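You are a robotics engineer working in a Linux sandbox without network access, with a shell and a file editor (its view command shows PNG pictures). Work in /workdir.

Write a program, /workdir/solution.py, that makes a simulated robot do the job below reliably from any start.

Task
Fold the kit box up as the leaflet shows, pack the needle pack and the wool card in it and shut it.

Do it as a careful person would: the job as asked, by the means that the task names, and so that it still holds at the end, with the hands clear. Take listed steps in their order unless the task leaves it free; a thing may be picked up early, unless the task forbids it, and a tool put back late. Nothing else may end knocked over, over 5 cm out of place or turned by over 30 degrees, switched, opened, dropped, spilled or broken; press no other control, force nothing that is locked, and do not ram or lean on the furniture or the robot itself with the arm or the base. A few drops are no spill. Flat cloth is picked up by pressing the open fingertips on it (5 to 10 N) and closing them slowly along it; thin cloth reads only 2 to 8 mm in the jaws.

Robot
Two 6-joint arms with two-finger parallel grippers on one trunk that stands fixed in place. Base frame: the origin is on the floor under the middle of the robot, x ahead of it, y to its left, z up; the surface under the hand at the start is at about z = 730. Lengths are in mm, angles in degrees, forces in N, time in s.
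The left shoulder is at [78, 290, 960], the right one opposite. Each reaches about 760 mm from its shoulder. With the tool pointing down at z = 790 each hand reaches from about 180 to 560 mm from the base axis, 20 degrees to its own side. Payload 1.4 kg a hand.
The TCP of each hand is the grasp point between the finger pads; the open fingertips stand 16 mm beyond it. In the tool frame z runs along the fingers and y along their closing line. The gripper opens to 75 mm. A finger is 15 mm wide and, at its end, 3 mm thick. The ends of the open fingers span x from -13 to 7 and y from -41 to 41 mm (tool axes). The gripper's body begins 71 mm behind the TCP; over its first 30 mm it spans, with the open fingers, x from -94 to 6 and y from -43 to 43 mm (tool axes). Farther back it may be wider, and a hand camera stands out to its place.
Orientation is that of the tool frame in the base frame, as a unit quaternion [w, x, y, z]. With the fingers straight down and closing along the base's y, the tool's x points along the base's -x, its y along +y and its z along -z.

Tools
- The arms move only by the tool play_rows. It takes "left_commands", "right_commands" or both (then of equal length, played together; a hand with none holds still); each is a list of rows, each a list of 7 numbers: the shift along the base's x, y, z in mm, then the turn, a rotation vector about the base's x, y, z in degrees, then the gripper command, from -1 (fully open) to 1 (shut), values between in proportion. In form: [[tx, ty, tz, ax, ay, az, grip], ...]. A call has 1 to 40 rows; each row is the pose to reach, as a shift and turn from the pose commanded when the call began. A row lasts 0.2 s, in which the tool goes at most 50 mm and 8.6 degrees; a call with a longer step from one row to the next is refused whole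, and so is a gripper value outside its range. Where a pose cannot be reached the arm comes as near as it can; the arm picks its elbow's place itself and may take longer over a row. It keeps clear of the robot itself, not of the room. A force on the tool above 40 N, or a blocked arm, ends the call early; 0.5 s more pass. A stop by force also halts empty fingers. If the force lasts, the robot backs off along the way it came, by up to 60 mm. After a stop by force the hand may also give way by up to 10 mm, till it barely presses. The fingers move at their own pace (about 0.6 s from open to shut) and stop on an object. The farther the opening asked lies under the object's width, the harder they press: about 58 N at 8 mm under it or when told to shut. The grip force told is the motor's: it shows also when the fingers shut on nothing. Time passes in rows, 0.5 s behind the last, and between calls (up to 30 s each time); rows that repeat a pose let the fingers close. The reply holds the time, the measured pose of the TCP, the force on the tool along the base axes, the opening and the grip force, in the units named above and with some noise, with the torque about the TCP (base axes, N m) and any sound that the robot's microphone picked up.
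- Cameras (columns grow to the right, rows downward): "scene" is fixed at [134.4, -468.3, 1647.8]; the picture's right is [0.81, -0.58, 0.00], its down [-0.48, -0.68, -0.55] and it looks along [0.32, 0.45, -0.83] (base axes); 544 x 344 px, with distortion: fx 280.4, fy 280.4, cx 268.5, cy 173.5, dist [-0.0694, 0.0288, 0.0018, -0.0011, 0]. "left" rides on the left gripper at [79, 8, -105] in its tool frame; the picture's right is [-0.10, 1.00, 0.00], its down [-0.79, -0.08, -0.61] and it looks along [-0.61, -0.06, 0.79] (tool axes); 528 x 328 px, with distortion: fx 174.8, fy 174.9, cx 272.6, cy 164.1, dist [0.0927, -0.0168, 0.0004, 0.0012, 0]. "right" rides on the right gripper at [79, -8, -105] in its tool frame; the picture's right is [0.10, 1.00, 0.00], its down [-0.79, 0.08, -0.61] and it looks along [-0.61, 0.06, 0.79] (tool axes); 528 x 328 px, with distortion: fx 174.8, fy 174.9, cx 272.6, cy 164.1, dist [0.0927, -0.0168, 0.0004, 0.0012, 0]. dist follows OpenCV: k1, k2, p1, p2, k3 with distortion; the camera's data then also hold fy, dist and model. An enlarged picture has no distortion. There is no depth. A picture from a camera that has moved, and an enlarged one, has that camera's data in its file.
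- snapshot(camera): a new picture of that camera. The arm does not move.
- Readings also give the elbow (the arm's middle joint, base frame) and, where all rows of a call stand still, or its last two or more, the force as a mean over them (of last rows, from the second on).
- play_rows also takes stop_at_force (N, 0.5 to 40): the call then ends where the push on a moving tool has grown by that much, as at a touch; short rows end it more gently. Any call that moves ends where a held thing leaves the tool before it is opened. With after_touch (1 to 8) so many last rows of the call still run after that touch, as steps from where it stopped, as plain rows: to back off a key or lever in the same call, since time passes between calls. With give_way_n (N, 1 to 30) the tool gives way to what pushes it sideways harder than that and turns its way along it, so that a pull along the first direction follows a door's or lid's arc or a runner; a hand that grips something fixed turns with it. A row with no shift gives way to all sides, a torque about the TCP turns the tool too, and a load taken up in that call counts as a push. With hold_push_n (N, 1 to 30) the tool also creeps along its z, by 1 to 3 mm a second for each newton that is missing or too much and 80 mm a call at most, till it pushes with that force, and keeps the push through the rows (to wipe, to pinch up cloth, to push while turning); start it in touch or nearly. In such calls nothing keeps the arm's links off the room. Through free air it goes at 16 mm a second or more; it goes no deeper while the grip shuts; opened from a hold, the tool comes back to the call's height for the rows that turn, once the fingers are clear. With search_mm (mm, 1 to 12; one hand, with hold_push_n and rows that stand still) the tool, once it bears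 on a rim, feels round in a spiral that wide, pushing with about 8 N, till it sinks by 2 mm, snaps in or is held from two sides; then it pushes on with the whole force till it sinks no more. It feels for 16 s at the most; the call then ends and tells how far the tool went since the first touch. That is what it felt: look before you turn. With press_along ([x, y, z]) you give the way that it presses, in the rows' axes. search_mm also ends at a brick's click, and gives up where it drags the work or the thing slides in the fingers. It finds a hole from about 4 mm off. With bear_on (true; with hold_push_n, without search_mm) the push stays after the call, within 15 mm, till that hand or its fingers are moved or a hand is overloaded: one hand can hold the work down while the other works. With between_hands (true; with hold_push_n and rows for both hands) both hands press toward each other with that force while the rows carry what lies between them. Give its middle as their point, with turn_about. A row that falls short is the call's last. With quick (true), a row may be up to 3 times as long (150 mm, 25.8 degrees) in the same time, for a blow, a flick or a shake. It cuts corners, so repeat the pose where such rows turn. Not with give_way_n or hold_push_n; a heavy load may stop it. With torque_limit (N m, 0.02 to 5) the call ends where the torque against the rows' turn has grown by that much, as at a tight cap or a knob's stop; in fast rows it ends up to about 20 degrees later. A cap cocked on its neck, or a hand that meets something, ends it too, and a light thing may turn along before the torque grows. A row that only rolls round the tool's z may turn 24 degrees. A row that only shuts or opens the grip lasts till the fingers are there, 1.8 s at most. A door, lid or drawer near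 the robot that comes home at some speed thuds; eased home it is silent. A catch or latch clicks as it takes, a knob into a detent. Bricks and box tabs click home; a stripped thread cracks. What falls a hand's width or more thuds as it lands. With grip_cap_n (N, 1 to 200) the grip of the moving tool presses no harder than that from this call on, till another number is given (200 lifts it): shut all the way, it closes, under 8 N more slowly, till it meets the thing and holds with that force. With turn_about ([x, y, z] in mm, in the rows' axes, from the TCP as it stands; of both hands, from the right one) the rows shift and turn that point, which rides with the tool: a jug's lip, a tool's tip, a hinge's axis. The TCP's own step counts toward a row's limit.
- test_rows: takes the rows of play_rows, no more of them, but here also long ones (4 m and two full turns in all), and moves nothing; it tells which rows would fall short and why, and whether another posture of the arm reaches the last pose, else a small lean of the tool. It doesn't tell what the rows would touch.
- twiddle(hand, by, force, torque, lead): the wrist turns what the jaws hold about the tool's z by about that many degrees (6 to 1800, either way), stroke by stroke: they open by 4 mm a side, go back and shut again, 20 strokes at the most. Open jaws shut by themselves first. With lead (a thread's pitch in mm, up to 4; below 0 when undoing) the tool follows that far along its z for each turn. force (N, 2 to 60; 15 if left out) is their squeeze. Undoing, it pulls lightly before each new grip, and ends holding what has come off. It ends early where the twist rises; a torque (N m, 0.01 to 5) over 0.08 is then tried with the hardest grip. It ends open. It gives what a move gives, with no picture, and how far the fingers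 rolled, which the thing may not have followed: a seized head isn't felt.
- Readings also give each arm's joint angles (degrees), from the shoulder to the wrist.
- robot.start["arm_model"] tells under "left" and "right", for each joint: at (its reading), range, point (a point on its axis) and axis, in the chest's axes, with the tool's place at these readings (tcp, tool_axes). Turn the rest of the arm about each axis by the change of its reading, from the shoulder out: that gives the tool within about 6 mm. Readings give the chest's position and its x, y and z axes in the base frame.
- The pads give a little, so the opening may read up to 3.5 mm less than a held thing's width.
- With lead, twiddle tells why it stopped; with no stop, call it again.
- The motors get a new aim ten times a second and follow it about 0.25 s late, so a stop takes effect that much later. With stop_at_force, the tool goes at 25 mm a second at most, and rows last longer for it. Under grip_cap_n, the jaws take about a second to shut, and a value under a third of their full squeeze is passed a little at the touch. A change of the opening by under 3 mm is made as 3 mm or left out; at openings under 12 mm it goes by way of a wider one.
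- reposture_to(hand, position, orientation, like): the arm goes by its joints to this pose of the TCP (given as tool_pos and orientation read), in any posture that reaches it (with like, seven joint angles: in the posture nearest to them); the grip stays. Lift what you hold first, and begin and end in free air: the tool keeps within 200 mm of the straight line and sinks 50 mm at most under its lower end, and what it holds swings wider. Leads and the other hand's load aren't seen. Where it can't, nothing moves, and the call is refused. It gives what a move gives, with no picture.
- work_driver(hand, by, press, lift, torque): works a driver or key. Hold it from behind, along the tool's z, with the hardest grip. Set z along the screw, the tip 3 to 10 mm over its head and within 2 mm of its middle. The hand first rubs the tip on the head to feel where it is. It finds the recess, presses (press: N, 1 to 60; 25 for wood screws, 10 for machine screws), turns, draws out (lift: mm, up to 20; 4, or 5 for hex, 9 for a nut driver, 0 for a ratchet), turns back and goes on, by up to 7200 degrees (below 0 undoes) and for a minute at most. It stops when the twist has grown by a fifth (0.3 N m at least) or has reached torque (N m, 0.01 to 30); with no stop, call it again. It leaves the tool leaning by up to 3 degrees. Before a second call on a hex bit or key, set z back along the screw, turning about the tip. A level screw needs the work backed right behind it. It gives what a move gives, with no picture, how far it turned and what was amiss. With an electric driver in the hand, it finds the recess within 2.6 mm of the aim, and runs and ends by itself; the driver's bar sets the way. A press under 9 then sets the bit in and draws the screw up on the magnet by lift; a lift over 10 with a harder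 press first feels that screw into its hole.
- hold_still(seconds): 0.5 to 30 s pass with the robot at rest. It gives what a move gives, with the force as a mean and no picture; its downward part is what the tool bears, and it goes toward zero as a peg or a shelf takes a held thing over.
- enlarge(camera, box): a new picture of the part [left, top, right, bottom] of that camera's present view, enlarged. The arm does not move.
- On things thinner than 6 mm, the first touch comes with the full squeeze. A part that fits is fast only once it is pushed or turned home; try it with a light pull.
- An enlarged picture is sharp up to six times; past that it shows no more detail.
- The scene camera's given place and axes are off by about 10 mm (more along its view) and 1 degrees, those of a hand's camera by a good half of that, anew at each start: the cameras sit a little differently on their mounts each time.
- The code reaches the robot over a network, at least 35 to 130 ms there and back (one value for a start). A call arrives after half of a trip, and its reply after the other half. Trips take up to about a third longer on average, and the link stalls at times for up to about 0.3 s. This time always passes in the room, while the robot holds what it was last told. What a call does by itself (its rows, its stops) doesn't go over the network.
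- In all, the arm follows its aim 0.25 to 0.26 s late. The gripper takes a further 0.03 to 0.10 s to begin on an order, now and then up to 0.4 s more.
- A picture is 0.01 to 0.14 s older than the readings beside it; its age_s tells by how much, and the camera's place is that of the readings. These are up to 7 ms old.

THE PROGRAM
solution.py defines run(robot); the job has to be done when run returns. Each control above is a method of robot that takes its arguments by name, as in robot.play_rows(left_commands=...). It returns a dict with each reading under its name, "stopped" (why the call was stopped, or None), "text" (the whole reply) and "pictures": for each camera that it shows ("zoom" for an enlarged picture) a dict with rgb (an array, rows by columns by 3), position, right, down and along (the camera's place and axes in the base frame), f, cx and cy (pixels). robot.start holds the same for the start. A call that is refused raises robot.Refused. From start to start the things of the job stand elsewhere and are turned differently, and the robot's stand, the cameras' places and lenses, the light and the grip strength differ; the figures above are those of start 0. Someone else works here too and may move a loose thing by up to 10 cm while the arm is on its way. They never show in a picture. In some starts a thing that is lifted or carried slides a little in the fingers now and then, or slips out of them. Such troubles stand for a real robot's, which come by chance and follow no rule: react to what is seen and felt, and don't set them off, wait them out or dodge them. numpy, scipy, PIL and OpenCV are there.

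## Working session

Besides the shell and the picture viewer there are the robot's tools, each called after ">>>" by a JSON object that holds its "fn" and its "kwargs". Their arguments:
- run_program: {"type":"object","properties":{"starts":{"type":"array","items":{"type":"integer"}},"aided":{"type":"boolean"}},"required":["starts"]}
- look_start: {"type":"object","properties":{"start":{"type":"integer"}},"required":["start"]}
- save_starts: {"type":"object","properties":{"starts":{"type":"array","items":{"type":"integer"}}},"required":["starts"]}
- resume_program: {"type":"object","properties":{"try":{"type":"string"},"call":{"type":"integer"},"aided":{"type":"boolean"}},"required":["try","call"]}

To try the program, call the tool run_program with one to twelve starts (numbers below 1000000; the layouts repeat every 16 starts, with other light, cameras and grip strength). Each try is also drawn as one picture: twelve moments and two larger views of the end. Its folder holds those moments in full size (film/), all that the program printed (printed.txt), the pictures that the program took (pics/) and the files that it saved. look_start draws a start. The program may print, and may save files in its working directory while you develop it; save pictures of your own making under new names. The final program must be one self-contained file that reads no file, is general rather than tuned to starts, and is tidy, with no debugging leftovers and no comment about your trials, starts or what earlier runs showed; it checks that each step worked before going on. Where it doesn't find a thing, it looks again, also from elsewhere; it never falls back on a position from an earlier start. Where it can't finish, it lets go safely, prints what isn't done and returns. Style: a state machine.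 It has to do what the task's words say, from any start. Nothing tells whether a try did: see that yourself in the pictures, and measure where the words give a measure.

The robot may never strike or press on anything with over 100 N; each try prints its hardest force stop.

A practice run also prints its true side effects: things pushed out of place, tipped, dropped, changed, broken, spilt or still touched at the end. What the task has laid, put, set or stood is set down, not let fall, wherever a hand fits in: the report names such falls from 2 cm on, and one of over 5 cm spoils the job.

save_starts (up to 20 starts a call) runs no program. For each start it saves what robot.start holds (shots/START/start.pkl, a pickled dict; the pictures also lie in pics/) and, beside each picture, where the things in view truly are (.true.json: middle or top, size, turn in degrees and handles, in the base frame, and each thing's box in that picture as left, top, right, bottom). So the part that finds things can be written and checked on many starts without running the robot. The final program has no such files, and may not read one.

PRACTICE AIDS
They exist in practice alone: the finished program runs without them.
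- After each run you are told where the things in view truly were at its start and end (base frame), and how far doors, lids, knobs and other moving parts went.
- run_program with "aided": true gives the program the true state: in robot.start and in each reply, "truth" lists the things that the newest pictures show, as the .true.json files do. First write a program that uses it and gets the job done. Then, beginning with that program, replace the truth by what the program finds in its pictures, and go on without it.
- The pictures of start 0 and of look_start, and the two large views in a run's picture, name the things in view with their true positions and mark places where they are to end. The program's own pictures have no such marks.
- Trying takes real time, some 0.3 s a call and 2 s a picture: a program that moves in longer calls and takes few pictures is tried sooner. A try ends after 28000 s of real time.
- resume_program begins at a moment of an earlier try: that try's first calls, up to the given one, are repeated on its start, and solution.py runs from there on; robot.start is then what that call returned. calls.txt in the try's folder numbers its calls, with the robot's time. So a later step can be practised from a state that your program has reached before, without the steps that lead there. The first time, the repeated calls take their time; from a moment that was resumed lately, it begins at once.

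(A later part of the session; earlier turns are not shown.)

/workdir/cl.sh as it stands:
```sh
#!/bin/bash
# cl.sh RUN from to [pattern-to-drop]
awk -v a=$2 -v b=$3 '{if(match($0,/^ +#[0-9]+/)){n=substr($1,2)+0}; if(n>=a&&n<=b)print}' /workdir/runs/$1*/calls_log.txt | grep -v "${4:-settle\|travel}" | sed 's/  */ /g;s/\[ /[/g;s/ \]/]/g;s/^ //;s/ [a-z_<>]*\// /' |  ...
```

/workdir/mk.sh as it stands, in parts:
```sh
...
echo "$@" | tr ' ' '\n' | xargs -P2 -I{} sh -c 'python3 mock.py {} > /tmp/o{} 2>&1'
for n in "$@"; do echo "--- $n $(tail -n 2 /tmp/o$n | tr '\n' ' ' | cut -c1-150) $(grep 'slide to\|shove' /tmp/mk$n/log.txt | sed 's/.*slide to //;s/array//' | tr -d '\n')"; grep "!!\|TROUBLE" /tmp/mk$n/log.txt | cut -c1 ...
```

>>> {"fn": "run_program", "kwargs": {"starts": [1,3,4,5,6,7,8,9], "aided": true}}

```text
start 1: the program ran to its end; ended at 1361 s after 619 calls; force stops 0; side effects: none; picture: runs/081_start1/film.png
truly, at the start (base frame, mm): kit box middle [404.0, 8.0, 731.0], turned 32.0 degrees; needle pack middle [506.0, -290.0, 740.0], turned -146.0 degrees; kit box inside top [403.0, 10.0, 733.0], turned 32.0 degrees; wool card middle [445.0, 330.0, 739.0], turned -92.0 degrees; kit box back wall middle [350.0, 95.0, 731.0], turned to 0.0 degrees (shut 90.0, open 0.0); kit box lid middle [299.0, 177.0, 731.0], turned to 0.0 degrees (shut 90.0, open 0.0); kit box left back ear middle [255.0, 35.0, 731.0], turned to 0.0 degrees (shut 90.0, open 0.0); kit box left lid wing middle [211.0, 127.0, 731.0], turned to 0.0 degrees (shut 90.0, open 0.0); kit box right back ear middle [445.0, 154.0, 731.0], turned to 0.0 degrees (shut 90.0, open 0.0); kit box right lid wing middle [383.0, 234.0, 731.0], turned to 0.0 degrees (shut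 90.0, open 0.0); kit box left side middle [309.0, -51.0, 731.0], turned to -0.0 degrees (shut 90.0, open 0.0); kit box lid flap middle [250.0, 256.0, 731.0], turned to 0.0 degrees (shut 90.0, open 0.0); kit box right side middle [499.0, 67.0, 731.0], turned to 0.0 degrees (shut 90.0, open 0.0); kit box front wall middle [458.0, -79.0, 731.0], turned to -0.0 degrees (shut 90.0, open 0.0); kit box left front ear middle [363.0, -138.0, 731.0], turned to -0.0 degrees (shut 90.0, open 0.0); kit box wall top middle [473.0, -103.0, 731.0], turned to 0.0 degrees (shut 90.0, open 0.0)
truly, at the end (base frame, mm): kit box middle [401.0, -41.0, 731.0], turned 4.0 degrees; needle pack middle [438.0, -321.0, 740.0], turned -147.0 degrees; kit box inside top [401.0, -39.0, 733.0], turned 4.0 degrees; wool card middle [482.0, 389.0, 739.0], turned -93.0 degrees; thread reel middle [527.0, -540.0, 751.0], turned -90.0 degrees; kit box lid flap middle [379.0, 250.0, 732.0], turned to 0.4 degrees (shut 90.0, open 0.0); kit box left lid wing middle [285.0, 153.0, 732.0], turned to 0.6 degrees (shut 90.0, open 0.0); kit box wall top middle [410.0, -148.0, 775.0], turned to 53.5 degrees (shut 90.0, open 0.0); kit box inner wall middle [408.0, -124.0, 788.0], turned to 51.4 degrees (shut 90.0, open 0.0); kit box left front ear middle [350.0, -119.0, 757.0], turned to 89.5 degrees (shut 90.0, open 0.0); kit box lid middle [386.0, 158.0, 732.0], turned to -0.3 degrees (shut 90.0, open 0.0); kit box front wall middle [408.0, -133.0, 752.0], turned to 52.1 degrees (shut 90.0, open 0.0); yellow t-shirt middle [415.0, -810.0, 732.0], its own corners (two of the hem, then the upper outer ends) [[233.0, -945.0, 732.0], [233.0, -676.0, 735.0], [503.0, -601.0, 733.0], [503.0, -1019.0, 733.0]],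 the middle of its top edge [576.0, -810.0, 732.0], 100% lying open
truly, parts that move: kit box back wall turns from 90 (shut) to 0 (open) degrees: 0 at the start, -2.2 to 0.8 on the way, 0.2 at the end; kit box lid turns from 90 (shut) to 0 (open) degrees: 0 at the start, -0.3 to 1.8 on the way, -0.3 at the end; kit box left back ear turns from 90 (shut) to 0 (open) degrees: 0 at the start, -51.2 to 156.5 on the way, 91.2 at the end; kit box left lid wing turns from 90 (shut) to 0 (open) degrees: 0 at the start, 0 to 1 on the way, 0.6 at the end; kit box right back ear turns from 90 (shut) to 0 (open) degrees: 0 at the start, -37.4 to 156.3 on the way, 91 at the end; kit box right lid wing turns from 90 (shut) to 0 (open) degrees: 0 at the start, 0 to 0.6 on the way, 0.6 at the end; kit box left side turns from 90 (shut) to 0 (open) degrees: -0 at the start, -0 to 155.7 on the way, 90 at the end; kit box lid flap turns from 90 (shut) to 0 (open) degrees: 0 at the start, 0 to 0.5 on the way, 0.4 at the end
While folding the wall top over: the right hand cannot reach a pose that it needs.
While folding the wall top over: the right hand cannot reach a pose that it needs.
While folding the wall top over: the right hand cannot reach a pose that it needs.
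While folding the wall top over: the right hand cannot reach a pose that it needs.
Not done: folding the wall top over, locking the inner wall, folding the wings and the flap of the lid, folding the back wall up, packing the box, shutting the lid

start 3: the program ran to its end; ended at 2302 s after 1119 calls; force stops 2, the hardest at 40 N; side effects: none; picture: runs/081_start3/film.png
truly, at the start (base frame, mm): kit box middle [504.0, -41.0, 731.0], turned 141.0 degrees; needle pack middle [508.0, -380.0, 740.0], turned -32.0 degrees; kit box inside top [503.0, -42.0, 733.0], turned 141.0 degrees; wool card middle [542.0, 315.0, 739.0], turned 175.0 degrees; kit box right side middle [417.0, 29.0, 731.0], turned to -0.0 degrees (shut 90.0, open 0.0); kit box right front ear middle [481.0, 109.0, 731.0], turned to -0.0 degrees (shut 90.0, open 0.0); kit box right back ear middle [353.0, -50.0, 731.0], turned to 0.0 degrees (shut 90.0, open 0.0); kit box lid flap middle [322.0, -268.0, 731.0], turned to 0.0 degrees (shut 90.0, open 0.0); kit box right lid wing middle [298.0, -135.0, 731.0], turned to 0.0 degrees (shut 90.0, open 0.0); kit box front wall middle [568.0, 39.0, 731.0], turned to -0.0 degrees (shut 90.0, open 0.0); kit box back wall middle [440.0, -121.0, 731.0], turned to 0.0 degrees (shut 90.0, open 0.0); kit box wall top middle [586.0, 61.0, 731.0], turned to -0.0 degrees (shut 90.0, open 0.0); kit box inner wall middle [604.0, 84.0, 731.0], turned to 0.0 degrees (shut 90.0, open 0.0); kit box left lid wing middle [457.0, -262.0, 731.0], turned to 0.0 degrees (shut 90.0, open 0.0); kit box lid middle [380.0, -196.0, 731.0], turned to 0.0 degrees (shut 90.0, open 0.0); kit box left side middle [592.0, -111.0, 731.0], turned to 0.0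 degrees (shut 90.0, open 0.0)
truly, at the end (base frame, mm): thread reel middle [627.0, -590.0, 751.0], turned -90.0 degrees
truly, parts that move: kit box right side turns from 90 (shut) to 0 (open) degrees: -0 at the start, -0 to 158.4 on the way, 89.7 at the end; kit box right front ear turns from 90 (shut) to 0 (open) degrees: -0 at the start, -59.4 to 156.4 on the way, 89.6 at the end; kit box right back ear turns from 90 (shut) to 0 (open) degrees: 0 at the start, -59.7 to 156.7 on the way, 89.6 at the end; kit box lid flap turns from 90 (shut) to 0 (open) degrees: 0 at the start, 0 to 130.3 on the way, 85 at the end; kit box right lid wing turns from 90 (shut) to 0 (open) degrees: 0 at the start, 0 to 152.1 on the way, 88.6 at the end; kit box front wall turns from 90 (shut) to 0 (open) degrees: -0 at the start, -1.7 to 90.6 on the way, 89.5 at the end; kit box back wall turns from 90 (shut) to 0 (open) degrees: 0 at the start, -0.6 to 90.5 on the way, 87.7 at the end; kit box wall top turns from 90 (shut) to 0 (open) degrees: -0 at the start, -1.5 to 97.6 on the way, 81.2 at the end
While folding the sides up: the robot stopped a move.
While folding the sides up: the robot stopped a move.
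The box is folded, packed and shut.

start 4: the program ran to its end; ended at 1392 s after 663 calls; force stops 0; side effects: none; picture: runs/081_start4/film.png
truly, at the start (base frame, mm): kit box middle [415.0, 18.0, 731.0], turned 20.0 degrees; needle pack middle [502.0, -238.0, 740.0], turned 60.0 degrees; kit box inside top [415.0, 19.0, 733.0], turned 20.0 degrees; wool card middle [431.0, 401.0, 739.0], turned 16.0 degrees; kit box left lid wing middle [249.0, 172.0, 731.0], turned to 0.0 degrees (shut 90.0, open 0.0); kit box lid middle [346.0, 204.0, 731.0], turned to 0.0 degrees (shut 90.0, open 0.0); kit box left back ear middle [275.0, 74.0, 731.0], turned to 0.0 degrees (shut 90.0, open 0.0); kit box back wall middle [380.0, 113.0, 731.0], turned to -0.0 degrees (shut 90.0, open 0.0); kit box lid flap middle [313.0, 291.0, 731.0], turned to 0.0 degrees (shut 90.0, open 0.0); kit box right lid wing middle [440.0, 243.0, 731.0], turned to 0.0 degrees (shut 90.0, open 0.0); kit box left side middle [310.0, -22.0, 731.0], turned to -0.0 degrees (shut 90.0, open 0.0); kit box right back ear middle [485.0, 152.0, 731.0], turned to 0.0 degrees (shut 90.0, open 0.0); thread reel middle [527.0, -540.0, 751.0], turned -90.0 degrees; kit box right side middle [520.0, 57.0, 731.0], turned to -0.0 degrees (shut 90.0, open 0.0); kit box left front ear middle [346.0, -118.0, 731.0], turned to -0.0 degrees (shut 90.0, open 0.0); kit box front wall middle [451.0, -78.0, 731.0], turned to -0.0 degrees (shut 90.0, open 0.0)
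truly, at the end (base frame, mm): kit box middle [401.0, -26.0, 731.0], turned 2.0 degrees; needle pack middle [523.0, -256.0, 740.0], turned 60.0 degrees; kit box inside top [401.0, -24.0, 733.0], turned 2.0 degrees; wool card middle [431.0, 401.0, 739.0], turned 16.0 degrees; kit box lid flap middle [392.0, 266.0, 732.0], turned to 0.2 degrees (shut 90.0, open 0.0); thread reel middle [527.0, -540.0, 751.0], turned -90.0 degrees; kit box left lid wing middle [293.0, 173.0, 732.0], turned to 0.6 degrees (shut 90.0, open 0.0); kit box lid middle [395.0, 173.0, 732.0], turned to -0.2 degrees (shut 90.0, open 0.0); kit box wall top middle [405.0, -133.0, 775.0], turned to 54.5 degrees (shut 90.0, open 0.0); yellow t-shirt middle [415.0, -810.0, 732.0], its own corners (two of the hem, then the upper outer ends) [[233.0, -945.0, 732.0], [233.0, -676.0, 735.0], [503.0, -601.0, 733.0], [503.0, -1019.0, 733.0]], the middle of its top edge [576.0, -810.0, 732.0], 100% lying open; kit box right lid wing middle [496.0, 180.0, 732.0], turned to 0.3 degrees (shut 90.0, open 0.0); kit box inner wall middle [404.0, -108.0, 787.0], turned to 53.3 degrees (shut 90.0, open 0.0); kit box front wall middle [404.0, -118.0, 752.0], turned to 52.0 degrees (shut 90.0, open 0.0)
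truly, parts that move: kit box left lid wing turns from 90 (shut) to 0 (open) degrees: 0 at the start, 0 to 0.9 on the way, 0.6 at the end; kit box lid turns from 90 (shut) to 0 (open) degrees: 0 at the start, -0.5 to 2.4 on the way, -0.2 at the end; kit box left back ear turns from 90 (shut) to 0 (open) degrees: 0 at the start, -44.3 to 157.2 on the way, 91.6 at the end; kit box back wall turns from 90 (shut) to 0 (open) degrees: -0 at the start, -3.2 to 0.5 on the way, 0.2 at the end; kit box lid flap turns from 90 (shut) to 0 (open) degrees: 0 at the start, 0 to 0.3 on the way, 0.2 at the end; kit box right lid wing turns from 90 (shut) to 0 (open) degrees: 0 at the start, 0 to 0.4 on the way, 0.3 at the end; kit box left side turns from 90 (shut) to 0 (open) degrees: -0 at the start, -0 to 153.5 on the way, 89 at the end; kit box right back ear turns from 90 (shut) to 0 (open) degrees: 0 at the start, -35.2 to 156.4 on the way, 91.1 at the end
While folding the wall top over: the right hand cannot reach a pose that it needs.
While folding the wall top over: the right hand cannot reach a pose that it needs.
While folding the wall top over: the right hand cannot reach a pose that it needs.
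While folding the wall top over: the right hand cannot reach a pose that it needs.
Not done: folding the wall top over, locking the inner wall, folding the wings and the flap of the lid, folding the back wall up, packing the box, shutting the lid

start 5: the program ran to its end; ended at 2166 s after 1044 calls; force stops 0; side effects: none; picture: runs/081_start5/film.png
truly, at the start (base frame, mm): kit box middle [406.0, 194.0, 731.0], turned 174.0 degrees; needle pack middle [484.0, -218.0, 740.0], turned 29.0 degrees; kit box inside top [406.0, 193.0, 733.0], turned 174.0 degrees; wool card middle [430.0, 486.0, 739.0], turned 71.0 degrees; thread reel middle [527.0, -440.0, 751.0], turned -90.0 degrees; yellow t-shirt middle [415.0, -710.0, 732.0], its own corners (two of the hem, then the upper outer ends) [[233.0, -845.0, 732.0], [233.0, -576.0, 735.0], [503.0, -501.0, 733.0], [503.0, -919.0, 733.0]], the middle of its top edge [576.0, -710.0, 732.0], 100% lying open; kit box right front ear middle [306.0, 308.0, 731.0], turned to -0.0 degrees (shut 90.0, open 0.0); kit box inner wall middle [423.0, 353.0, 731.0], turned to -0.0 degrees (shut 90.0, open 0.0); kit box lid flap middle [376.0, -96.0, 731.0], turned to 0.0 degrees (shut 90.0, open 0.0); kit box wall top middle [420.0, 325.0, 731.0], turned to -0.0 degrees (shut 90.0, open 0.0); kit box front wall middle [417.0, 296.0, 731.0], turned to -0.0 degrees (shut 90.0, open 0.0)
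truly, at the end (base frame, mm): kit box middle [404.0, 31.0, 731.0], turned 176.0 degrees; thread reel middle [527.0, -440.0, 751.0], turned -90.0 degrees; yellow t-shirt middle [415.0, -710.0, 732.0], its own corners (two of the hem, then the upper outer ends) [[233.0, -845.0, 732.0], [233.0, -576.0, 735.0], [503.0, -501.0, 733.0], [503.0, -919.0, 733.0]], the middle of its top edge [576.0, -710.0, 732.0], 100% lying open; kit box wall top middle [409.0, 105.0, 783.0], turned to 81.9 degrees (shut 90.0, open 0.0)
truly, parts that move: kit box right front ear turns from 90 (shut) to 0 (open) degrees: -0 at the start, -51.6 to 156.6 on the way, 89.6 at the end; kit box inner wall turns from 90 (shut) to 0 (open) degrees: -0 at the start, -0 to 100.4 on the way, 97.2 at the end; kit box lid flap turns from 90 (shut) to 0 (open) degrees: 0 at the start, 0 to 120.8 on the way, 85.1 at the end; kit box wall top turns from 90 (shut) to 0 (open) degrees: -0 at the start, -1.3 to 97.8 on the way, 81.9 at the end; kit box front wall turns from 90 (shut) to 0 (open) degrees: -0 at the start, -3.5 to 90.5 on the way, 89.5 at the end; kit box right side turns from 90 (shut) to 0 (open) degrees: -0 at the start, -0 to 155.8 on the way, 89.7 at the end; kit box right back ear turns from 90 (shut) to 0 (open) degrees: 0 at the start, -51.9 to 156.5 on the way, 89.7 at the end; kit box back wall turns from 90 (shut) to 0 (open) degrees: -0 at the start, -2.4 to 90.5 on the way, 87.7 at the end
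While folding the wings and the flap of the lid: the robot stopped a move.
While folding the wings and the flap of the lid: the robot stopped a move.
While folding the wings and the flap of the lid: the robot stopped a move.
The box is folded, packed and shut.

start 6: the program ran to its end; ended at 1450 s after 668 calls; force stops 1, the hardest at 40 N; side effects: none; picture: runs/081_start6/film.png
truly, at the start (base frame, mm): kit box middle [375.0, 128.0, 731.0], turned -3.0 degrees; needle pack middle [472.0, -206.0, 740.0], turned -117.0 degrees; kit box inside top [375.0, 130.0, 733.0], turned -3.0 degrees; wool card middle [490.0, 497.0, 739.0], turned -166.0 degrees; kit box left front ear middle [258.0, 31.0, 731.0], turned to -0.0 degrees (shut 90.0, open 0.0); kit box inner wall middle [367.0, -31.0, 731.0], turned to -0.0 degrees (shut 90.0, open 0.0); kit box wall top middle [369.0, -3.0, 731.0], turned to -0.0 degrees (shut 90.0, open 0.0); kit box front wall middle [370.0, 26.0, 731.0], turned to -0.0 degrees (shut 90.0, open 0.0); kit box left side middle [263.0, 134.0, 731.0], turned to -0.0 degrees (shut 90.0, open 0.0); kit box left lid wing middle [283.0, 335.0, 731.0], turned to 0.0 degrees (shut 90.0, open 0.0); kit box right front ear middle [482.0, 21.0, 731.0], turned to -0.0 degrees (shut 90.0, open 0.0); kit box lid flap middle [389.0, 420.0, 731.0], turned to 0.0 degrees (shut 90.0, open 0.0); kit box right side middle [487.0, 123.0, 731.0], turned to -0.0 degrees (shut 90.0, open 0.0); kit box lid middle [384.0, 327.0, 731.0], turned to 0.0 degrees (shut 90.0, open 0.0); kit box left back ear middle [268.0, 235.0, 731.0], turned to 0.0 degrees (shut 90.0, open 0.0); kit box back wall middle [380.0, 230.0, 731.0], turned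 to -0.0 degrees (shut 90.0, open 0.0)
truly, at the end (base frame, mm): kit box middle [393.0, -31.0, 731.0], turned 3.0 degrees; needle pack middle [473.0, -302.0, 740.0], turned -117.0 degrees; kit box inside top [392.0, -29.0, 733.0], turned 3.0 degrees; wool card middle [490.0, 497.0, 739.0], turned -166.0 degrees; kit box lid flap middle [375.0, 260.0, 732.0], turned to 0.3 degrees (shut 90.0, open 0.0); thread reel middle [527.0, -440.0, 751.0], turned -90.0 degrees; yellow t-shirt middle [415.0, -710.0, 732.0], its own corners (two of the hem, then the upper outer ends) [[233.0, -845.0, 732.0], [233.0, -576.0, 735.0], [503.0, -501.0, 733.0], [503.0, -919.0, 733.0]], the middle of its top edge [576.0, -710.0, 732.0], 100% lying open; kit box left lid wing middle [279.0, 165.0, 732.0], turned to 0.4 degrees (shut 90.0, open 0.0); kit box lid middle [381.0, 168.0, 732.0], turned to -0.3 degrees (shut 90.0, open 0.0); kit box wall top middle [399.0, -138.0, 775.0], turned to 53.6 degrees (shut 90.0, open 0.0); kit box inner wall middle [397.0, -114.0, 788.0], turned to 50.8 degrees (shut 90.0, open 0.0); kit box front wall middle [398.0, -123.0, 752.0], turned to 51.9 degrees (shut 90.0, open 0.0); kit box right lid wing middle [482.0, 177.0, 732.0], turned to 0.4 degrees (shut 90.0, open 0.0)
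truly, parts that move: kit box left front ear turns from 90 (shut) to 0 (open) degrees: -0 at the start, -44.8 to 156.6 on the way, 89.5 at the end; kit box inner wall turns from 90 (shut) to 0 (open) degrees: -0 at the start, -0 to 94.1 on the way, 50.8 at the end; kit box wall top turns from 90 (shut) to 0 (open) degrees: -0 at the start, -2.2 to 97.2 on the way, 53.6 at the end; kit box front wall turns from 90 (shut) to 0 (open) degrees: -0 at the start, -0.9 to 90.6 on the way, 51.9 at the end; kit box left side turns from 90 (shut) to 0 (open) degrees: -0 at the start, -0 to 153.7 on the way, 89 at the end; kit box left lid wing turns from 90 (shut) to 0 (open) degrees: 0 at the start, 0 to 0.6 on the way, 0.4 at the end; kit box right front ear turns from 90 (shut) to 0 (open) degrees: -0 at the start, -36.7 to 156.8 on the way, 89 at the end; kit box lid flap turns from 90 (shut) to 0 (open) degrees: 0 at the start, 0 to 0.4 on the way, 0.3 at the end
While folding the sides up: the robot stopped a move.
While folding the wall top over: the right hand cannot reach a pose that it needs.
While folding the wall top over: the right hand cannot reach a pose that it needs.
While folding the wall top over: the right hand cannot reach a pose that it needs.
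While folding the wall top over: the right hand cannot reach a pose that it needs.
Not done: folding the wall top over, locking the inner wall, folding the wings and the flap of the lid, folding the back wall up, packing the box, shutting the lid

start 7: the program ran to its end; ended at 1412 s after 668 calls; force stops 0; side effects: none; picture: runs/081_start7/film.png
truly, at the start (base frame, mm): kit box middle [437.0, -26.0, 731.0], turned -3.0 degrees; needle pack middle [560.0, -330.0, 740.0], turned 102.0 degrees; kit box inside top [438.0, -24.0, 733.0], turned -3.0 degrees; wool card middle [488.0, 358.0, 739.0], turned -7.0 degrees; kit box left front ear middle [320.0, -122.0, 731.0], turned to -0.0 degrees (shut 90.0, open 0.0); kit box left side middle [325.0, -20.0, 731.0], turned to -0.0 degrees (shut 90.0, open 0.0); kit box left back ear middle [331.0, 82.0, 731.0], turned to 0.0 degrees (shut 90.0, open 0.0); kit box front wall middle [432.0, -128.0, 731.0], turned to -0.0 degrees (shut 90.0, open 0.0); kit box wall top middle [430.0, -157.0, 731.0], turned to -0.0 degrees (shut 90.0, open 0.0); kit box left lid wing middle [347.0, 182.0, 731.0], turned to 0.0 degrees (shut 90.0, open 0.0); kit box inner wall middle [429.0, -185.0, 731.0], turned to -0.0 degrees (shut 90.0, open 0.0); kit box back wall middle [443.0, 76.0, 731.0], turned to -0.0 degrees (shut 90.0, open 0.0); kit box lid middle [449.0, 173.0, 731.0], turned to 0.0 degrees (shut 90.0, open 0.0); kit box lid flap middle [454.0, 265.0, 731.0], turned to 0.0 degrees (shut 90.0, open 0.0); kit box right front ear middle [544.0, -135.0, 731.0], turned to -0.0 degrees (shut 90.0, open 0.0); kit box right side middle [549.0, -32.0, 731.0], turned to -0.0 degrees (shut 90.0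, open 0.0)
truly, at the end (base frame, mm): kit box middle [401.0, -51.0, 731.0], turned 2.0 degrees; needle pack middle [560.0, -330.0, 740.0], turned 102.0 degrees; kit box inside top [401.0, -49.0, 733.0], turned 2.0 degrees; kit box lid flap middle [389.0, 241.0, 732.0], turned to 0.4 degrees (shut 90.0, open 0.0); kit box wall top middle [405.0, -158.0, 775.0], turned to 52.3 degrees (shut 90.0, open 0.0); thread reel middle [577.0, -590.0, 751.0], turned -90.0 degrees; kit box left lid wing middle [291.0, 147.0, 732.0], turned to 0.4 degrees (shut 90.0, open 0.0); kit box inner wall middle [404.0, -133.0, 788.0], turned to 53.5 degrees (shut 90.0, open 0.0); kit box left front ear middle [347.0, -126.0, 757.0], turned to 89.5 degrees (shut 90.0, open 0.0); kit box front wall middle [404.0, -143.0, 752.0], turned to 52.1 degrees (shut 90.0, open 0.0); kit box lid middle [392.0, 148.0, 732.0], turned to -0.2 degrees (shut 90.0, open 0.0)
truly, parts that move: kit box left front ear turns from 90 (shut) to 0 (open) degrees: -0 at the start, -53.3 to 156.1 on the way, 89.5 at the end; kit box left side turns from 90 (shut) to 0 (open) degrees: -0 at the start, -0 to 156.3 on the way, 90.1 at the end; kit box left back ear turns from 90 (shut) to 0 (open) degrees: 0 at the start, -53.6 to 156.4 on the way, 91 at the end; kit box front wall turns from 90 (shut) to 0 (open) degrees: -0 at the start, -1.6 to 90.6 on the way, 52.1 at the end; kit box wall top turns from 90 (shut) to 0 (open) degrees: -0 at the start, -1.9 to 96.6 on the way, 52.3 at the end; kit box left lid wing turns from 90 (shut) to 0 (open) degrees: 0 at the start, 0 to 0.5 on the way, 0.4 at the end; kit box inner wall turns from 90 (shut) to 0 (open) degrees: -0 at the start, -0 to 97.7 on the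 way, 53.5 at the end; kit box back wall turns from 90 (shut) to 0 (open) degrees: -0 at the start, -2.9 to 0.3 on the way, 0.2 at the end
While folding the sides up: the robot stopped a move.
While folding the wall top over: the right hand cannot reach a pose that it needs.
While folding the wall top over: the right hand cannot reach a pose that it needs.
While folding the wall top over: the right hand cannot reach a pose that it needs.
While folding the wall top over: the right hand cannot reach a pose that it needs.
Not done: folding the wall top over, locking the inner wall, folding the wings and the flap of the lid, folding the back wall up, packing the box, shutting the lid

start 8: the program ran to its end; ended at 1566 s after 730 calls; force stops 3, the hardest at 40 N; side effects: none; picture: runs/081_start8/film.png
truly, at the start (base frame, mm): kit box middle [512.0, 70.0, 731.0], turned -173.0 degrees; needle pack middle [659.0, -326.0, 740.0], turned 150.0 degrees; kit box inside top [512.0, 68.0, 733.0], turned -173.0 degrees; wool card middle [578.0, 352.0, 739.0], turned -74.0 degrees; thread reel middle [677.0, -540.0, 751.0], turned -90.0 degrees; kit box lid flap middle [545.0, -220.0, 731.0], turned to 0.0 degrees (shut 90.0, open 0.0); kit box right lid wing middle [434.0, -143.0, 731.0], turned to 0.0 degrees (shut 90.0, open 0.0); yellow t-shirt middle [565.0, -810.0, 732.0], its own corners (two of the hem, then the upper outer ends) [[383.0, -945.0, 732.0], [383.0, -676.0, 735.0], [653.0, -601.0, 733.0], [653.0, -1019.0, 733.0]], the middle of its top edge [726.0, -810.0, 732.0], 100% lying open; kit box inner wall middle [493.0, 228.0, 731.0], turned to -0.0 degrees (shut 90.0, open 0.0); kit box right front ear middle [388.0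, 159.0, 731.0], turned to -0.0 degrees (shut 90.0, open 0.0)
truly, at the end (base frame, mm): kit box middle [404.0, 48.0, 731.0], turned 176.0 degrees; needle pack middle [659.0, -326.0, 740.0], turned 150.0 degrees; kit box inside top [404.0, 46.0, 733.0], turned 176.0 degrees; wool card middle [578.0, 352.0, 739.0], turned -74.0 degrees; kit box lid flap middle [386.0, -243.0, 732.0], turned to 0.6 degrees (shut 90.0, open 0.0); kit box right lid wing middle [290.0, -148.0, 732.0], turned to 0.5 degrees (shut 90.0, open 0.0); kit box wall top middle [411.0, 154.0, 775.0], turned to 56.6 degrees (shut 90.0, open 0.0); kit box lid middle [392.0, -151.0, 732.0], turned to -0.2 degrees (shut 90.0, open 0.0); kit box right front ear middle [352.0, 125.0, 757.0], turned to 89.4 degrees (shut 90.0, open 0.0); kit box inner wall middle [409.0, 130.0, 788.0], turned to 48.8 degrees (shut 90.0, open 0.0); kit box front wall middle [410.0, 140.0, 752.0], turned to 52.2 degrees (shut 90.0, open 0.0)
truly, parts that move: kit box lid flap turns from 90 (shut) to 0 (open) degrees: 0 at the start, 0 to 0.7 on the way, 0.6 at the end; kit box right lid wing turns from 90 (shut) to 0 (open) degrees: 0 at the start, 0 to 0.7 on the way, 0.5 at the end; kit box inner wall turns from 90 (shut) to 0 (open) degrees: -0 at the start, -0 to 89.9 on the way, 48.8 at the end; kit box right front ear turns from 90 (shut) to 0 (open) degrees: -0 at the start, -66.4 to 155.8 on the way, 89.4 at the end; kit box right side turns from 90 (shut) to 0 (open) degrees: -0 at the start, -0 to 160.7 on the way, 90 at the end; kit box wall top turns from 90 (shut) to 0 (open) degrees: -0 at the start, -1.4 to 97.9 on the way, 56.6 at the end; kit box front wall turns from 90 (shut) to 0 (open) degrees: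 -0 at the start, -2.7 to 90.5 on the way, 52.2 at the end; kit box right back ear turns from 90 (shut) to 0 (open) degrees: 0 at the start, -66.7 to 155.7 on the way, 90.5 at the end
While folding the sides up: the robot stopped a move.
While folding the sides up: the robot stopped a move.
While folding the sides up: the robot stopped a move.
While folding the sides up: the robot stopped a move.
While folding the sides up: the robot stopped a move.
While folding the wall top over: the left hand cannot reach a pose that it needs.
While folding the wall top over: the left hand cannot reach a pose that it needs.
While folding the wall top over: the left hand cannot reach a pose that it needs.
While folding the wall top over: the left hand cannot reach a pose that it needs.
Not done: folding the wall top over, locking the inner wall, folding the wings and the flap of the lid, folding the back wall up, packing the box, shutting the lid

start 9: the program ran to its end; ended at 1503 s after 671 calls; force stops 1, the hardest at 40 N; side effects: none; picture: runs/081_start9/film.png
truly, at the start (base frame, mm): kit box middle [368.0, 71.0, 731.0], turned 35.0 degrees; needle pack middle [400.0, -234.0, 740.0], turned -7.0 degrees; kit box inside top [367.0, 72.0, 733.0], turned 35.0 degrees; wool card middle [466.0, 472.0, 739.0], turned 154.0 degrees; kit box right lid wing middle [334.0, 295.0, 731.0], turned to 0.0 degrees (shut 90.0, open 0.0); kit box lid middle [253.0, 234.0, 731.0], turned to 0.0 degrees (shut 90.0, open 0.0); kit box back wall middle [309.0, 154.0, 731.0], turned to 0.0 degrees (shut 90.0, open 0.0); kit box right back ear middle [401.0, 218.0, 731.0], turned to 0.0 degrees (shut 90.0, open 0.0); kit box lid flap middle [200.0, 309.0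, 731.0], turned to 0.0 degrees (shut 90.0, open 0.0); kit box left lid wing middle [168.0, 178.0, 731.0], turned to 0.0 degrees (shut 90.0, open 0.0); kit box left front ear middle [335.0, -78.0, 731.0], turned to -0.0 degrees (shut 90.0, open 0.0); kit box left side middle [276.0, 6.0, 731.0], turned to -0.0 degrees (shut 90.0, open 0.0); kit box right side middle [459.0, 135.0, 731.0], turned to 0.0 degrees (shut 90.0, open 0.0); kit box left back ear middle [217.0, 89.0, 731.0], turned to 0.0 degrees (shut 90.0, open 0.0); kit box front wall middle [427.0, -13.0, 731.0], turned to -0.0 degrees (shut 90.0, open 0.0); kit box wall top middle [443.0, -36.0, 731.0], turned to 0.0 degrees (shut 90.0, open 0.0)
truly, at the end (base frame, mm): kit box middle [391.0, -25.0, 731.0], turned 4.0 degrees; needle pack middle [402.0, -270.0, 740.0], turned -7.0 degrees; kit box inside top [391.0, -24.0, 733.0], turned 4.0 degrees; wool card middle [466.0, 472.0, 739.0], turned 154.0 degrees; thread reel middle [477.0, -490.0, 751.0], turned -90.0 degrees; kit box lid flap middle [371.0, 265.0, 732.0], turned to 0.5 degrees (shut 90.0, open 0.0); yellow t-shirt middle [365.0, -760.0, 732.0], its own corners (two of the hem, then the upper outer ends) [[183.0, -895.0, 732.0], [183.0, -626.0, 735.0], [453.0, -551.0, 733.0], [453.0, -969.0, 733.0]], the middle of its top edge [526.0, -760.0, 732.0], 100% lying open; kit box left lid wing middle [276.0, 169.0, 732.0], turned to 0.3 degrees (shut 90.0, open 0.0); kit box lid middle [377.0, 173.0, 732.0], turned to -0.3 degrees (shut 90.0, open 0.0); kit box wall top middle [399.0, -132.0, 775.0], turned to 52.0 degrees (shut 90.0, open 0.0); kit box right lid wing middle [478.0, 184.0, 732.0], turned to 0.4 degrees (shut 90.0, open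 0.0); kit box inner wall middle [397.0, -109.0, 789.0], turned to 50.0 degrees (shut 90.0, open 0.0); kit box left front ear middle [339.0, -103.0, 757.0], turned to 89.5 degrees (shut 90.0, open 0.0); kit box front wall middle [398.0, -118.0, 752.0], turned to 52.0 degrees (shut 90.0, open 0.0)
truly, parts that move: kit box right lid wing turns from 90 (shut) to 0 (open) degrees: 0 at the start, 0 to 0.5 on the way, 0.4 at the end; kit box lid turns from 90 (shut) to 0 (open) degrees: 0 at the start, -0.3 to 1.4 on the way, -0.3 at the end; kit box back wall turns from 90 (shut) to 0 (open) degrees: 0 at the start, -1.9 to 0.8 on the way, 0.2 at the end; kit box right back ear turns from 90 (shut) to 0 (open) degrees: 0 at the start, -35.7 to 156.3 on the way, 91.1 at the end; kit box lid flap turns from 90 (shut) to 0 (open) degrees: 0 at the start, 0 to 0.7 on the way, 0.5 at the end; kit box left lid wing turns from 90 (shut) to 0 (open) degrees: 0 at the start, 0 to 0.3 on the way, 0.3 at the end; kit box left front ear turns from 90 (shut) to 0 (open) degrees: -0 at the start, -46.4 to 156.9 on the way, 89.5 at the end; kit box left side turns from 90 (shut) to 0 (open) degrees: -0 at the start, -0 to 154.1 on the way, 89.8 at the end
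While folding the sides up: the robot stopped a move.
While folding the sides up: the robot stopped a move.
While folding the wall top over: the right hand cannot reach a pose that it needs.
While folding the wall top over: the right hand cannot reach a pose that it needs.
While folding the wall top over: the right hand cannot reach a pose that it needs.
While folding the wall top over: the right hand cannot reach a pose that it needs.
Not done: folding the wall top over, locking the inner wall, folding the wings and the flap of the lid, folding the back wall up, packing the box, shutting the lid
```

```bash
cd /workdir && python3 sm.py 081
```

```text
081_start1 edge210 make_:sho sides:sli2,rs5,swes2,ls5 ears:sli2,fole4 front:iw3,pulf wall_:benw inner:locf | err [ 2. -5.] sd [0.9 1.7] q 0.62
    T 4 the right hand cannot reach a pose tha@wall_top:1862/bend_wall_top:1439/travel:1030
    END wall_top #619 t=1361.3 real=651 [401, -41] 4.0 t0 fw=52 iw=51 lbe=91 lfe=90 ls=90 rbe=91 rfe=89 rs=88 wt=54 ([482.0, 389.0, 739.0], -93.0) ([438.0, -321.0, 740.0], -147.0)
081_start3 edge310 make_: sides:body,sli3,ls5,swes2,F402,rs6 ears:sli,fole4 front:iw2,pulf wall_:benw inner:clickclick,locf lid_c:sli3,llw4,rlw4,lf3 back_:lifl,swel pack:tra5,OUT3 shut:shul | err [4. 2.] sd [1.2 1.5] q 0.71
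    T 1 the robot stopped a move@sides:1819/arrange_for:1812/arrange:1802/slide:1272
    T 1 the robot stopped a move@sides:1822/stroke:1321
    END None #1119 t=2301.5 real=1064 [428, 14] 177.0 t0 bw=88 fw=90 iw=98 lbe=90 lfe=90 llw=97 ls=90 l=95 lf=85 rbe=90 rfe=90 rlw=89 rs=90 wt=81 ([436.0, 40.0, 742.0], 176.0) ([431.0, -39.0, 743.0], -3.0)
081_start4 edge195 make_:sho sides:sli3,rs5,swes2,ls5 ears:sli2,fole4 front:iw3,pulf wall_:benw inner:locf | err [-9.  5.] sd [0.9 1.6] q 0.66
    T 4 the right hand cannot reach a pose tha@wall_top:1862/bend_wall_top:1439/travel:1030
    END wall_top #663 t=1392.4 real=657 [401, -26] 2.0 t0 fw=52 iw=53 lbe=92 lfe=90 ls=89 rbe=91 rfe=89 rs=88 wt=54 ([431.0, 401.0, 739.0], 16.0) ([523.0, -256.0, 740.0], 60.0)
081_start5 edge210 make_:sho sides:sli2,ls5,swes2,rs4 ears:sli2,fole4 front:iw2,pulf wall_:benw inner:clickclick,locf lid_c:llw5,blk3,sli3,rlw4,lf3 back_:note,lifl,swel pack:tra2 shut:shul | err [ 2. -1.] sd [1.1 1.4] q 0.92
    T 2 the robot stopped a move@lid_creases:1887/stroke:1321
    T 1 the robot stopped a move@lid_creases:1887/stroke:1323
    END None #1044 t=2166.0 real=1011 [404, 31] 176.0 t0 bw=88 fw=90 iw=97 lbe=90 lfe=90 llw=96 ls=90 l=95 lf=85 rbe=90 rfe=90 rlw=90 rs=90 wt=82 ([409.0, 52.0, 742.0], -4.0) ([403.0, -7.0, 743.0], -4.0)
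081_start6 edge205 make_:sho sides:rs5,F40,sli3,swes2,ls5 ears:sli2,fole4 front:iw3,pulf wall_:benw inner:locf | err [ 1. -2.] sd [1.1 1.6] q 0.63
    T 1 the robot stopped a move@sides:1822/stroke:1321
    T 4 the right hand cannot reach a pose tha@wall_top:1862/bend_wall_top:1439/travel:1030
    END wall_top #668 t=1450.4 real=685 [393, -31] 3.0 t0 fw=52 iw=51 lbe=91 lfe=90 ls=89 rbe=90 rfe=89 rs=88 wt=54 ([490.0, 497.0, 739.0], -166.0) ([473.0, -302.0, 740.0], -117.0)
081_start7 edge260 make_: sides:sli4,rs5,blk,swes2,ls5 ears:sli2,fole4 front:iw3,pulf wall_:benw inner:locf | err [ 4. -2.] sd [0.6 2.2] q 0.63
    T 1 the robot stopped a move@sides:1822/stroke:1321
    T 4 the right hand cannot reach a pose tha@wall_top:1862/bend_wall_top:1439/travel:1030
    END wall_top #668 t=1412.2 real=674 [401, -51] 2.0 t0 fw=52 iw=54 lbe=91 lfe=90 ls=90 rbe=91 rfe=89 rs=87 wt=52 ([488.0, 358.0, 739.0], -7.0) ([560.0, -330.0, 740.0], 102.0)
081_start8 edge365 make_: sides:sli4,ls8,F403,blk2,swes2,rs5 ears:sli2,fole4 front:iw2,pulf wall_:benw inner:locf | err [15. -7.] sd [1.7 2.4] q 0.73
    T 5 the robot stopped a move@sides:1822/stroke:1321
    T 4 the left hand cannot reach a pose that@wall_top:1862/bend_wall_top:1439/travel:1030
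    END wall_top #730 t=1566.3 real=742 [404, 48] 176.0 t0 fw=52 iw=49 lbe=91 lfe=89 ls=89 rbe=90 rfe=89 rs=90 wt=57 ([578.0, 352.0, 739.0], -74.0) ([659.0, -326.0, 740.0], 150.0)
081_start9 edge155 make_:sho sides:sli4,rs5,blk,swes2,ls5,F40 ears:sli2,fole4 front:iw3,pulf wall_:benw inner:locf | err [1. 1.] sd [1.5 1.3] q 0.63
    T 2 the robot stopped a move@sides:1822/stroke:1321
    T 4 the right hand cannot reach a pose tha@wall_top:1862/bend_wall_top:1439/travel:1030
    END wall_top #671 t=1503.0 real=714 [391, -25] 4.0 t0 fw=52 iw=50 lbe=92 lfe=90 ls=90 rbe=91 rfe=89 rs=88 wt=52 ([466.0, 472.0, 739.0], 154.0) ([402.0, -270.0, 740.0], -7.0)
```

```bash
cd /workdir && for s in 1 7 3 5; do r=$(grep -h "lock_front #" runs/081_start$s/log.txt | sed 's/.*#//'); a=${r%-*}; b=${r#*-}; echo "## $s"; grep -B2 "== inner_wall" runs/081_start$s/log.txt | head -2 | tail -1; ./cl.sh 081_start$s $((b-17)) $((b-2)) | sed -E 's/ ?[lr]\[[-0-9. ]*\] m\[[-0-9. ]*\] w0 F1[0-9] L[0-9]+//; s/\| \[[-0-9, ]*\] [-0-9.]* t0//; s/lock_front://'; done
```

```text
## 1
  see r (402,-45,3) err[ 0.8 -4.3 -1. ] fw=43/45 iw=19/16 wt=39/41 q0.95/702/3
#571 1472 r[-21.6 -61.8 68.3] m[1.6 1.7 4.8] w47 F2 L7  fw=80 iw=24 wt=49
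#572 1472 r[-21.6 -49.8 58.6] m[1.6 4.3 4.9] w47 F3 L12  fw=88 iw=28 wt=57
#573 1472 r[-21.1 -49.2 49.8] m[1.1 5.1 4.4] w47 F4 L16  fw=89 iw=35 wt=67
#574 1472 r[-21.3 -52.4 37.4] m[1.3 5.1 1.8] w47 F5 L22  fw=90 iw=42 wt=83
#575 1472 r[-21.2 -56.8 31.9] m[1.2 4.6 0.1] w47 F5 L25  fw=88 iw=43 wt=94
#576 1474 r[-22.1 -78.7 25.8] m[2.1 0.7 6.2] w50 F5 L27  fw=90 iw=32 wt=69
#577 1474 r[-22.3 -78.4 28.] m[2.3 0.4 2.] w46 F6 L24  fw=90 iw=33 wt=77
#578 1474 r[-22.6 -78.1 27.6] m[2.6 0.1 -3.6] w43 F8 L25  fw=90 iw=37 wt=85
#579 1474 r[-22.3 -79.2 26.] m[2.3 1.2 -9.] w36 F7 L23  fw=90 iw=42 wt=91
#580 1474 r[-22.9 -78.7 20.8] m[2.9 0.7 -8.8] w28 F5 L19  fw=90 iw=51 wt=97
#581 1475 r[-22.3 -77.4 20.3] m[2.3 -0.6 -9.3] w21 F5 L13  fw=90 iw=61 wt=96
#582 1476 r[-22.2 -76.3 21.] m[2.2 -1.7 -10.] w14 F6 L9  fw=90 iw=95 wt=74
#583 1477 r[-22.4 -77.1 20.] m[2.4 -0.9 -11.] w15 F11 L22  fw=89 iw=93 wt=76
#584 1478 r[-22.5 -77.1 20.] m[2.5 -0.9 -11.] w15 F10 L22  fw=89 iw=93 wt=76
#585 1479 r[-20.3 -76.6 20.2] m[0.3 -1.4 -9.2] w30 F3 L7  fw=88 iw=80 wt=76
#586 let_go:1053 r[-20.2 -76.6 20.1] m[0.2 -1.4 -9.1] w30 F1 L7  fw=88 iw=80 wt=76
## 7
  see r (405,-50,2) err[ 3.5  1.  -0. ] fw=45/48 iw=14/16 wt=34/30 q0.98/522/2
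#618 1472 r[-19.6 -64.7 75.6] m[-0.4 0.8 1.9] w47 F2 L4  fw=80 iw=24 wt=36
#619 1472 r[-20. -49.1 67.2] m[0. 1.5 1.6] w47 F2 L12  fw=90 iw=28 wt=42
#620 1472 r[-20.2 -46.3 57.9] m[0.2 1.7 2.] w47 F4 L16  fw=90 iw=37 wt=52
#621 1472 r[-19.7 -48.1 43.3] m[-0.3 2. -1.7] w47 F5 L24  fw=90 iw=45 wt=70
#622 1472 r[-19.7 -55.3 33.6] m[-0.3 3.1 -1.6] w47 F6 L25  fw=88 iw=47 wt=90
#623 1474 r[-19.6 -77.9 26.] m[-0.4 -0.1 6.] w50 F4 L26  fw=90 iw=33 wt=69
#624 1474 r[-19.7 -77.7 29.8] m[-0.3 -0.3 0.2] w46 F7 L24  fw=90 iw=34 wt=75
#625 1474 r[-20. -77.3 29.7] m[0. -0.7 -5.7] w44 F8 L25  fw=90 iw=38 wt=83
#626 1474 r[-20. -77.8 28.5] m[-0. -0.2 -11.5] w37 F7 L24  fw=90 iw=42 wt=88
#627 1474 r[-20.4 -77.6 23.] m[0.4 -0.4 -11.] w28 F7 L20  fw=90 iw=49 wt=97
#628 1475 r[-20.1 -76.7 21.9] m[0.1 -1.3 -10.9] w21 F7 L14  fw=90 iw=61 wt=97
#629 1476 r[-19.8 -75.4 22.5] m[-0.2 -2.6 -11.5] w14 F6 L9  fw=90 iw=94 wt=75
#630 1477 r[-20. -76.8 21.9] m[-0. -1.2 -12.9] w13 F11 L24  fw=89 iw=98 wt=74
#631 1478 r[-19.8 -77.1 21.8] m[-0.2 -0.9 -12.8] w13 F11 L24  fw=89 iw=98 wt=74
#632 1479 r[-16.9 -78.5 19.] m[-3.1 0.5 -8.] w30 F1 L5  fw=88 iw=86 wt=74
#633 let_go:1053 r[-16.9 -78.5 19.] m[-3.1 0.5 -8.] w30 F3 L5  fw=88 iw=86 wt=75
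## 3
  see l (415,20,177) err[ 3.1  1.3 -0.5] fw=40/44 iw=17/17 wt=39/36 q0.95/410/2
#613 1472 l[20.3 -47.1 60.2] m[-0.3 1.3 4.4] w47 F2 L11  fw=89 iw=31 wt=53
#614 1472 l[20.1 -45.8 51.2] m[-0.1 1.7 4.1] w47 F4 L16  fw=90 iw=36 wt=63
#615 1472 l[19.9 -48.9 39.1] m[0.1 2.1 1.1] w47 F4 L23  fw=90 iw=42 wt=80
#616 1472 l[19.9 -54.4 32.] m[0.1 2.3 0.] w47 F5 L24  fw=88 iw=44 wt=95
#617 1474 l[20.3 -76. 24.6] m[-0.3 -2. 7.4] w50 F5 L29  fw=90 iw=31 wt=70
#618 1474 l[20.7 -76.1 28.6] m[-0.7 -1.9 1.4] w46 F7 L25  fw=90 iw=33 wt=77
#619 1474 l[20.8 -76.8 28.3] m[-0.8 -1.2 -4.3] w41 F7 L26  fw=90 iw=36 wt=87
#620 1474 l[21.1 -77.2 27.6] m[-1.1 -0.8 -10.6] w36 F7 L24  fw=90 iw=40 wt=92
NOTE 1474 row 1 (left hand): the held thing left the tool; the comman
#621 1474 l[21.5 -77.4 24.1] m[-1.5 -0.6 -12.1] w30 F2 L22 r[1.6 47.6 3.1] m[-1.6 2.4 -0.1] w0 F2 L86  fw=90 iw=46 wt=96
#622 1474 l[21.1 -76.6 21.9] m[-1.1 -1.4 -9.9] w28 F7 L19 r[4.6 50.8 -0.1] m[-4.6 -0.8 3.1] w0 F20 L81  fw=90 iw=49 wt=98
#623 1475 l[21.3 -74.5 20.4] m[-1.3 -3.5 -9.4] w22 F4 L12  fw=90 iw=60 wt=97
#624 1476 l[21. -76.5 21.7] m[-1. -1.5 -10.7] w9 F5 L9 r[5.1 51. -0.4] m[-5.1 -1. 3.4] w0 F21 L84  fw=90 iw=109 wt=71
NOTE 1477 heard: click, click
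#625 1477 l[20.5 -78.1 17.8] m[-0.5 0.1 -8.8] w9 F8 L19  fw=90 iw=100 wt=80
#626 1478 l[20.5 -78.1 17.7] m[-0.5 0.1 -8.7] w9 F7 L19  fw=90 iw=100 wt=80
#627 1479 l[17.7 -77.8 15.4] m[2.3 -0.2 -4.4] w30 F1 L2  fw=90 iw=99 wt=80
#628 let_go:1053 l[17.5 -77.7 15.2] m[2.5 -0.3 -4.2] w30 F1 L2  fw=90 iw=99 wt=80
## 5
  see l (408,44,177) err[ 1.7 -4.5  0.4] fw=45/46 iw=12/13 wt=41/39 q0.98/693/3
#566 1472 l[20.3 -46.9 53.1] m[-0.3 3. 3.4] w47 F4 L15  fw=90 iw=30 wt=66
#567 1472 l[20.4 -50.1 39.3] m[-0.4 4.3 2.9] w47 F4 L20  fw=90 iw=35 wt=84
#568 1472 l[19.9 -56.3 31.7] m[0.1 4.2 0.2] w47 F5 L23  fw=89 iw=39 wt=97
#569 1474 l[20.9 -80.7 26.9] m[-0.9 2.7 5.1] w50 F5 L29  fw=90 iw=27 wt=73
#570 1474 l[21.1 -80.5 29.9] m[-1.1 2.5 0.1] w46 F7 L26  fw=90 iw=29 wt=80
#571 1474 l[20.1 -79.3 28.3] m[-0.1 1.3 -4.3] w44 F5 L26  fw=90 iw=33 wt=88
NOTE 1474 row 1 (left hand): the held thing left the tool; the comman
#572 1474 l[21. -83.6 28.3] m[-1. 5.6 -11.3] w35 F1 L27 r[1.3 48.3 3.1] m[-1.3 1.7 -0.1] w0 F1 L80  fw=90 iw=39 wt=95
#573 1474 l[20.6 -81.1 27.3] m[-0.6 3.1 -10.3] w36 F9 L25  fw=90 iw=38 wt=95
NOTE 1474 row 1 (left hand): the held thing left the tool; the comman
#574 1474 l[21.5 -81.3 22.7] m[-1.5 3.3 -10.7] w28 F1 L20 r[0.4 47.9 3.3] m[-0.4 2.1 -0.3] w0 F1 L84  fw=90 iw=48 wt=98
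#575 1474 l[21.1 -80.1 21.6] m[-1.1 2.1 -9.6] w29 F6 L19  fw=90 iw=48 wt=98
#576 1475 l[20.9 -78.8 21.8] m[-0.9 0.8 -10.8] w21 F5 L14  fw=90 iw=60 wt=97
#577 1476 l[20.6 -76.7 22.4] m[-0.6 -1.3 -11.4] w15 F7 L9  fw=90 iw=91 wt=76
NOTE 1477 heard: click, click
#578 1477 l[19.9 -80.6 16.4] m[0.1 2.6 -7.4] w9 F10 L17  fw=90 iw=100 wt=80
#579 1478 l[19.7 -80.6 16.4] m[0.3 2.6 -7.4] w9 F10 L17  fw=90 iw=100 wt=80
#580 1479 l[17.9 -80.2 15.5] m[2.1 2.2 -4.5] w30 F0 L2  fw=90 iw=99 wt=80
#581 let_go:1053 l[17.7 -80.1 15.4] m[2.3 2.1 -4.4] w30 F1 L2  fw=90 iw=99 wt=80
```

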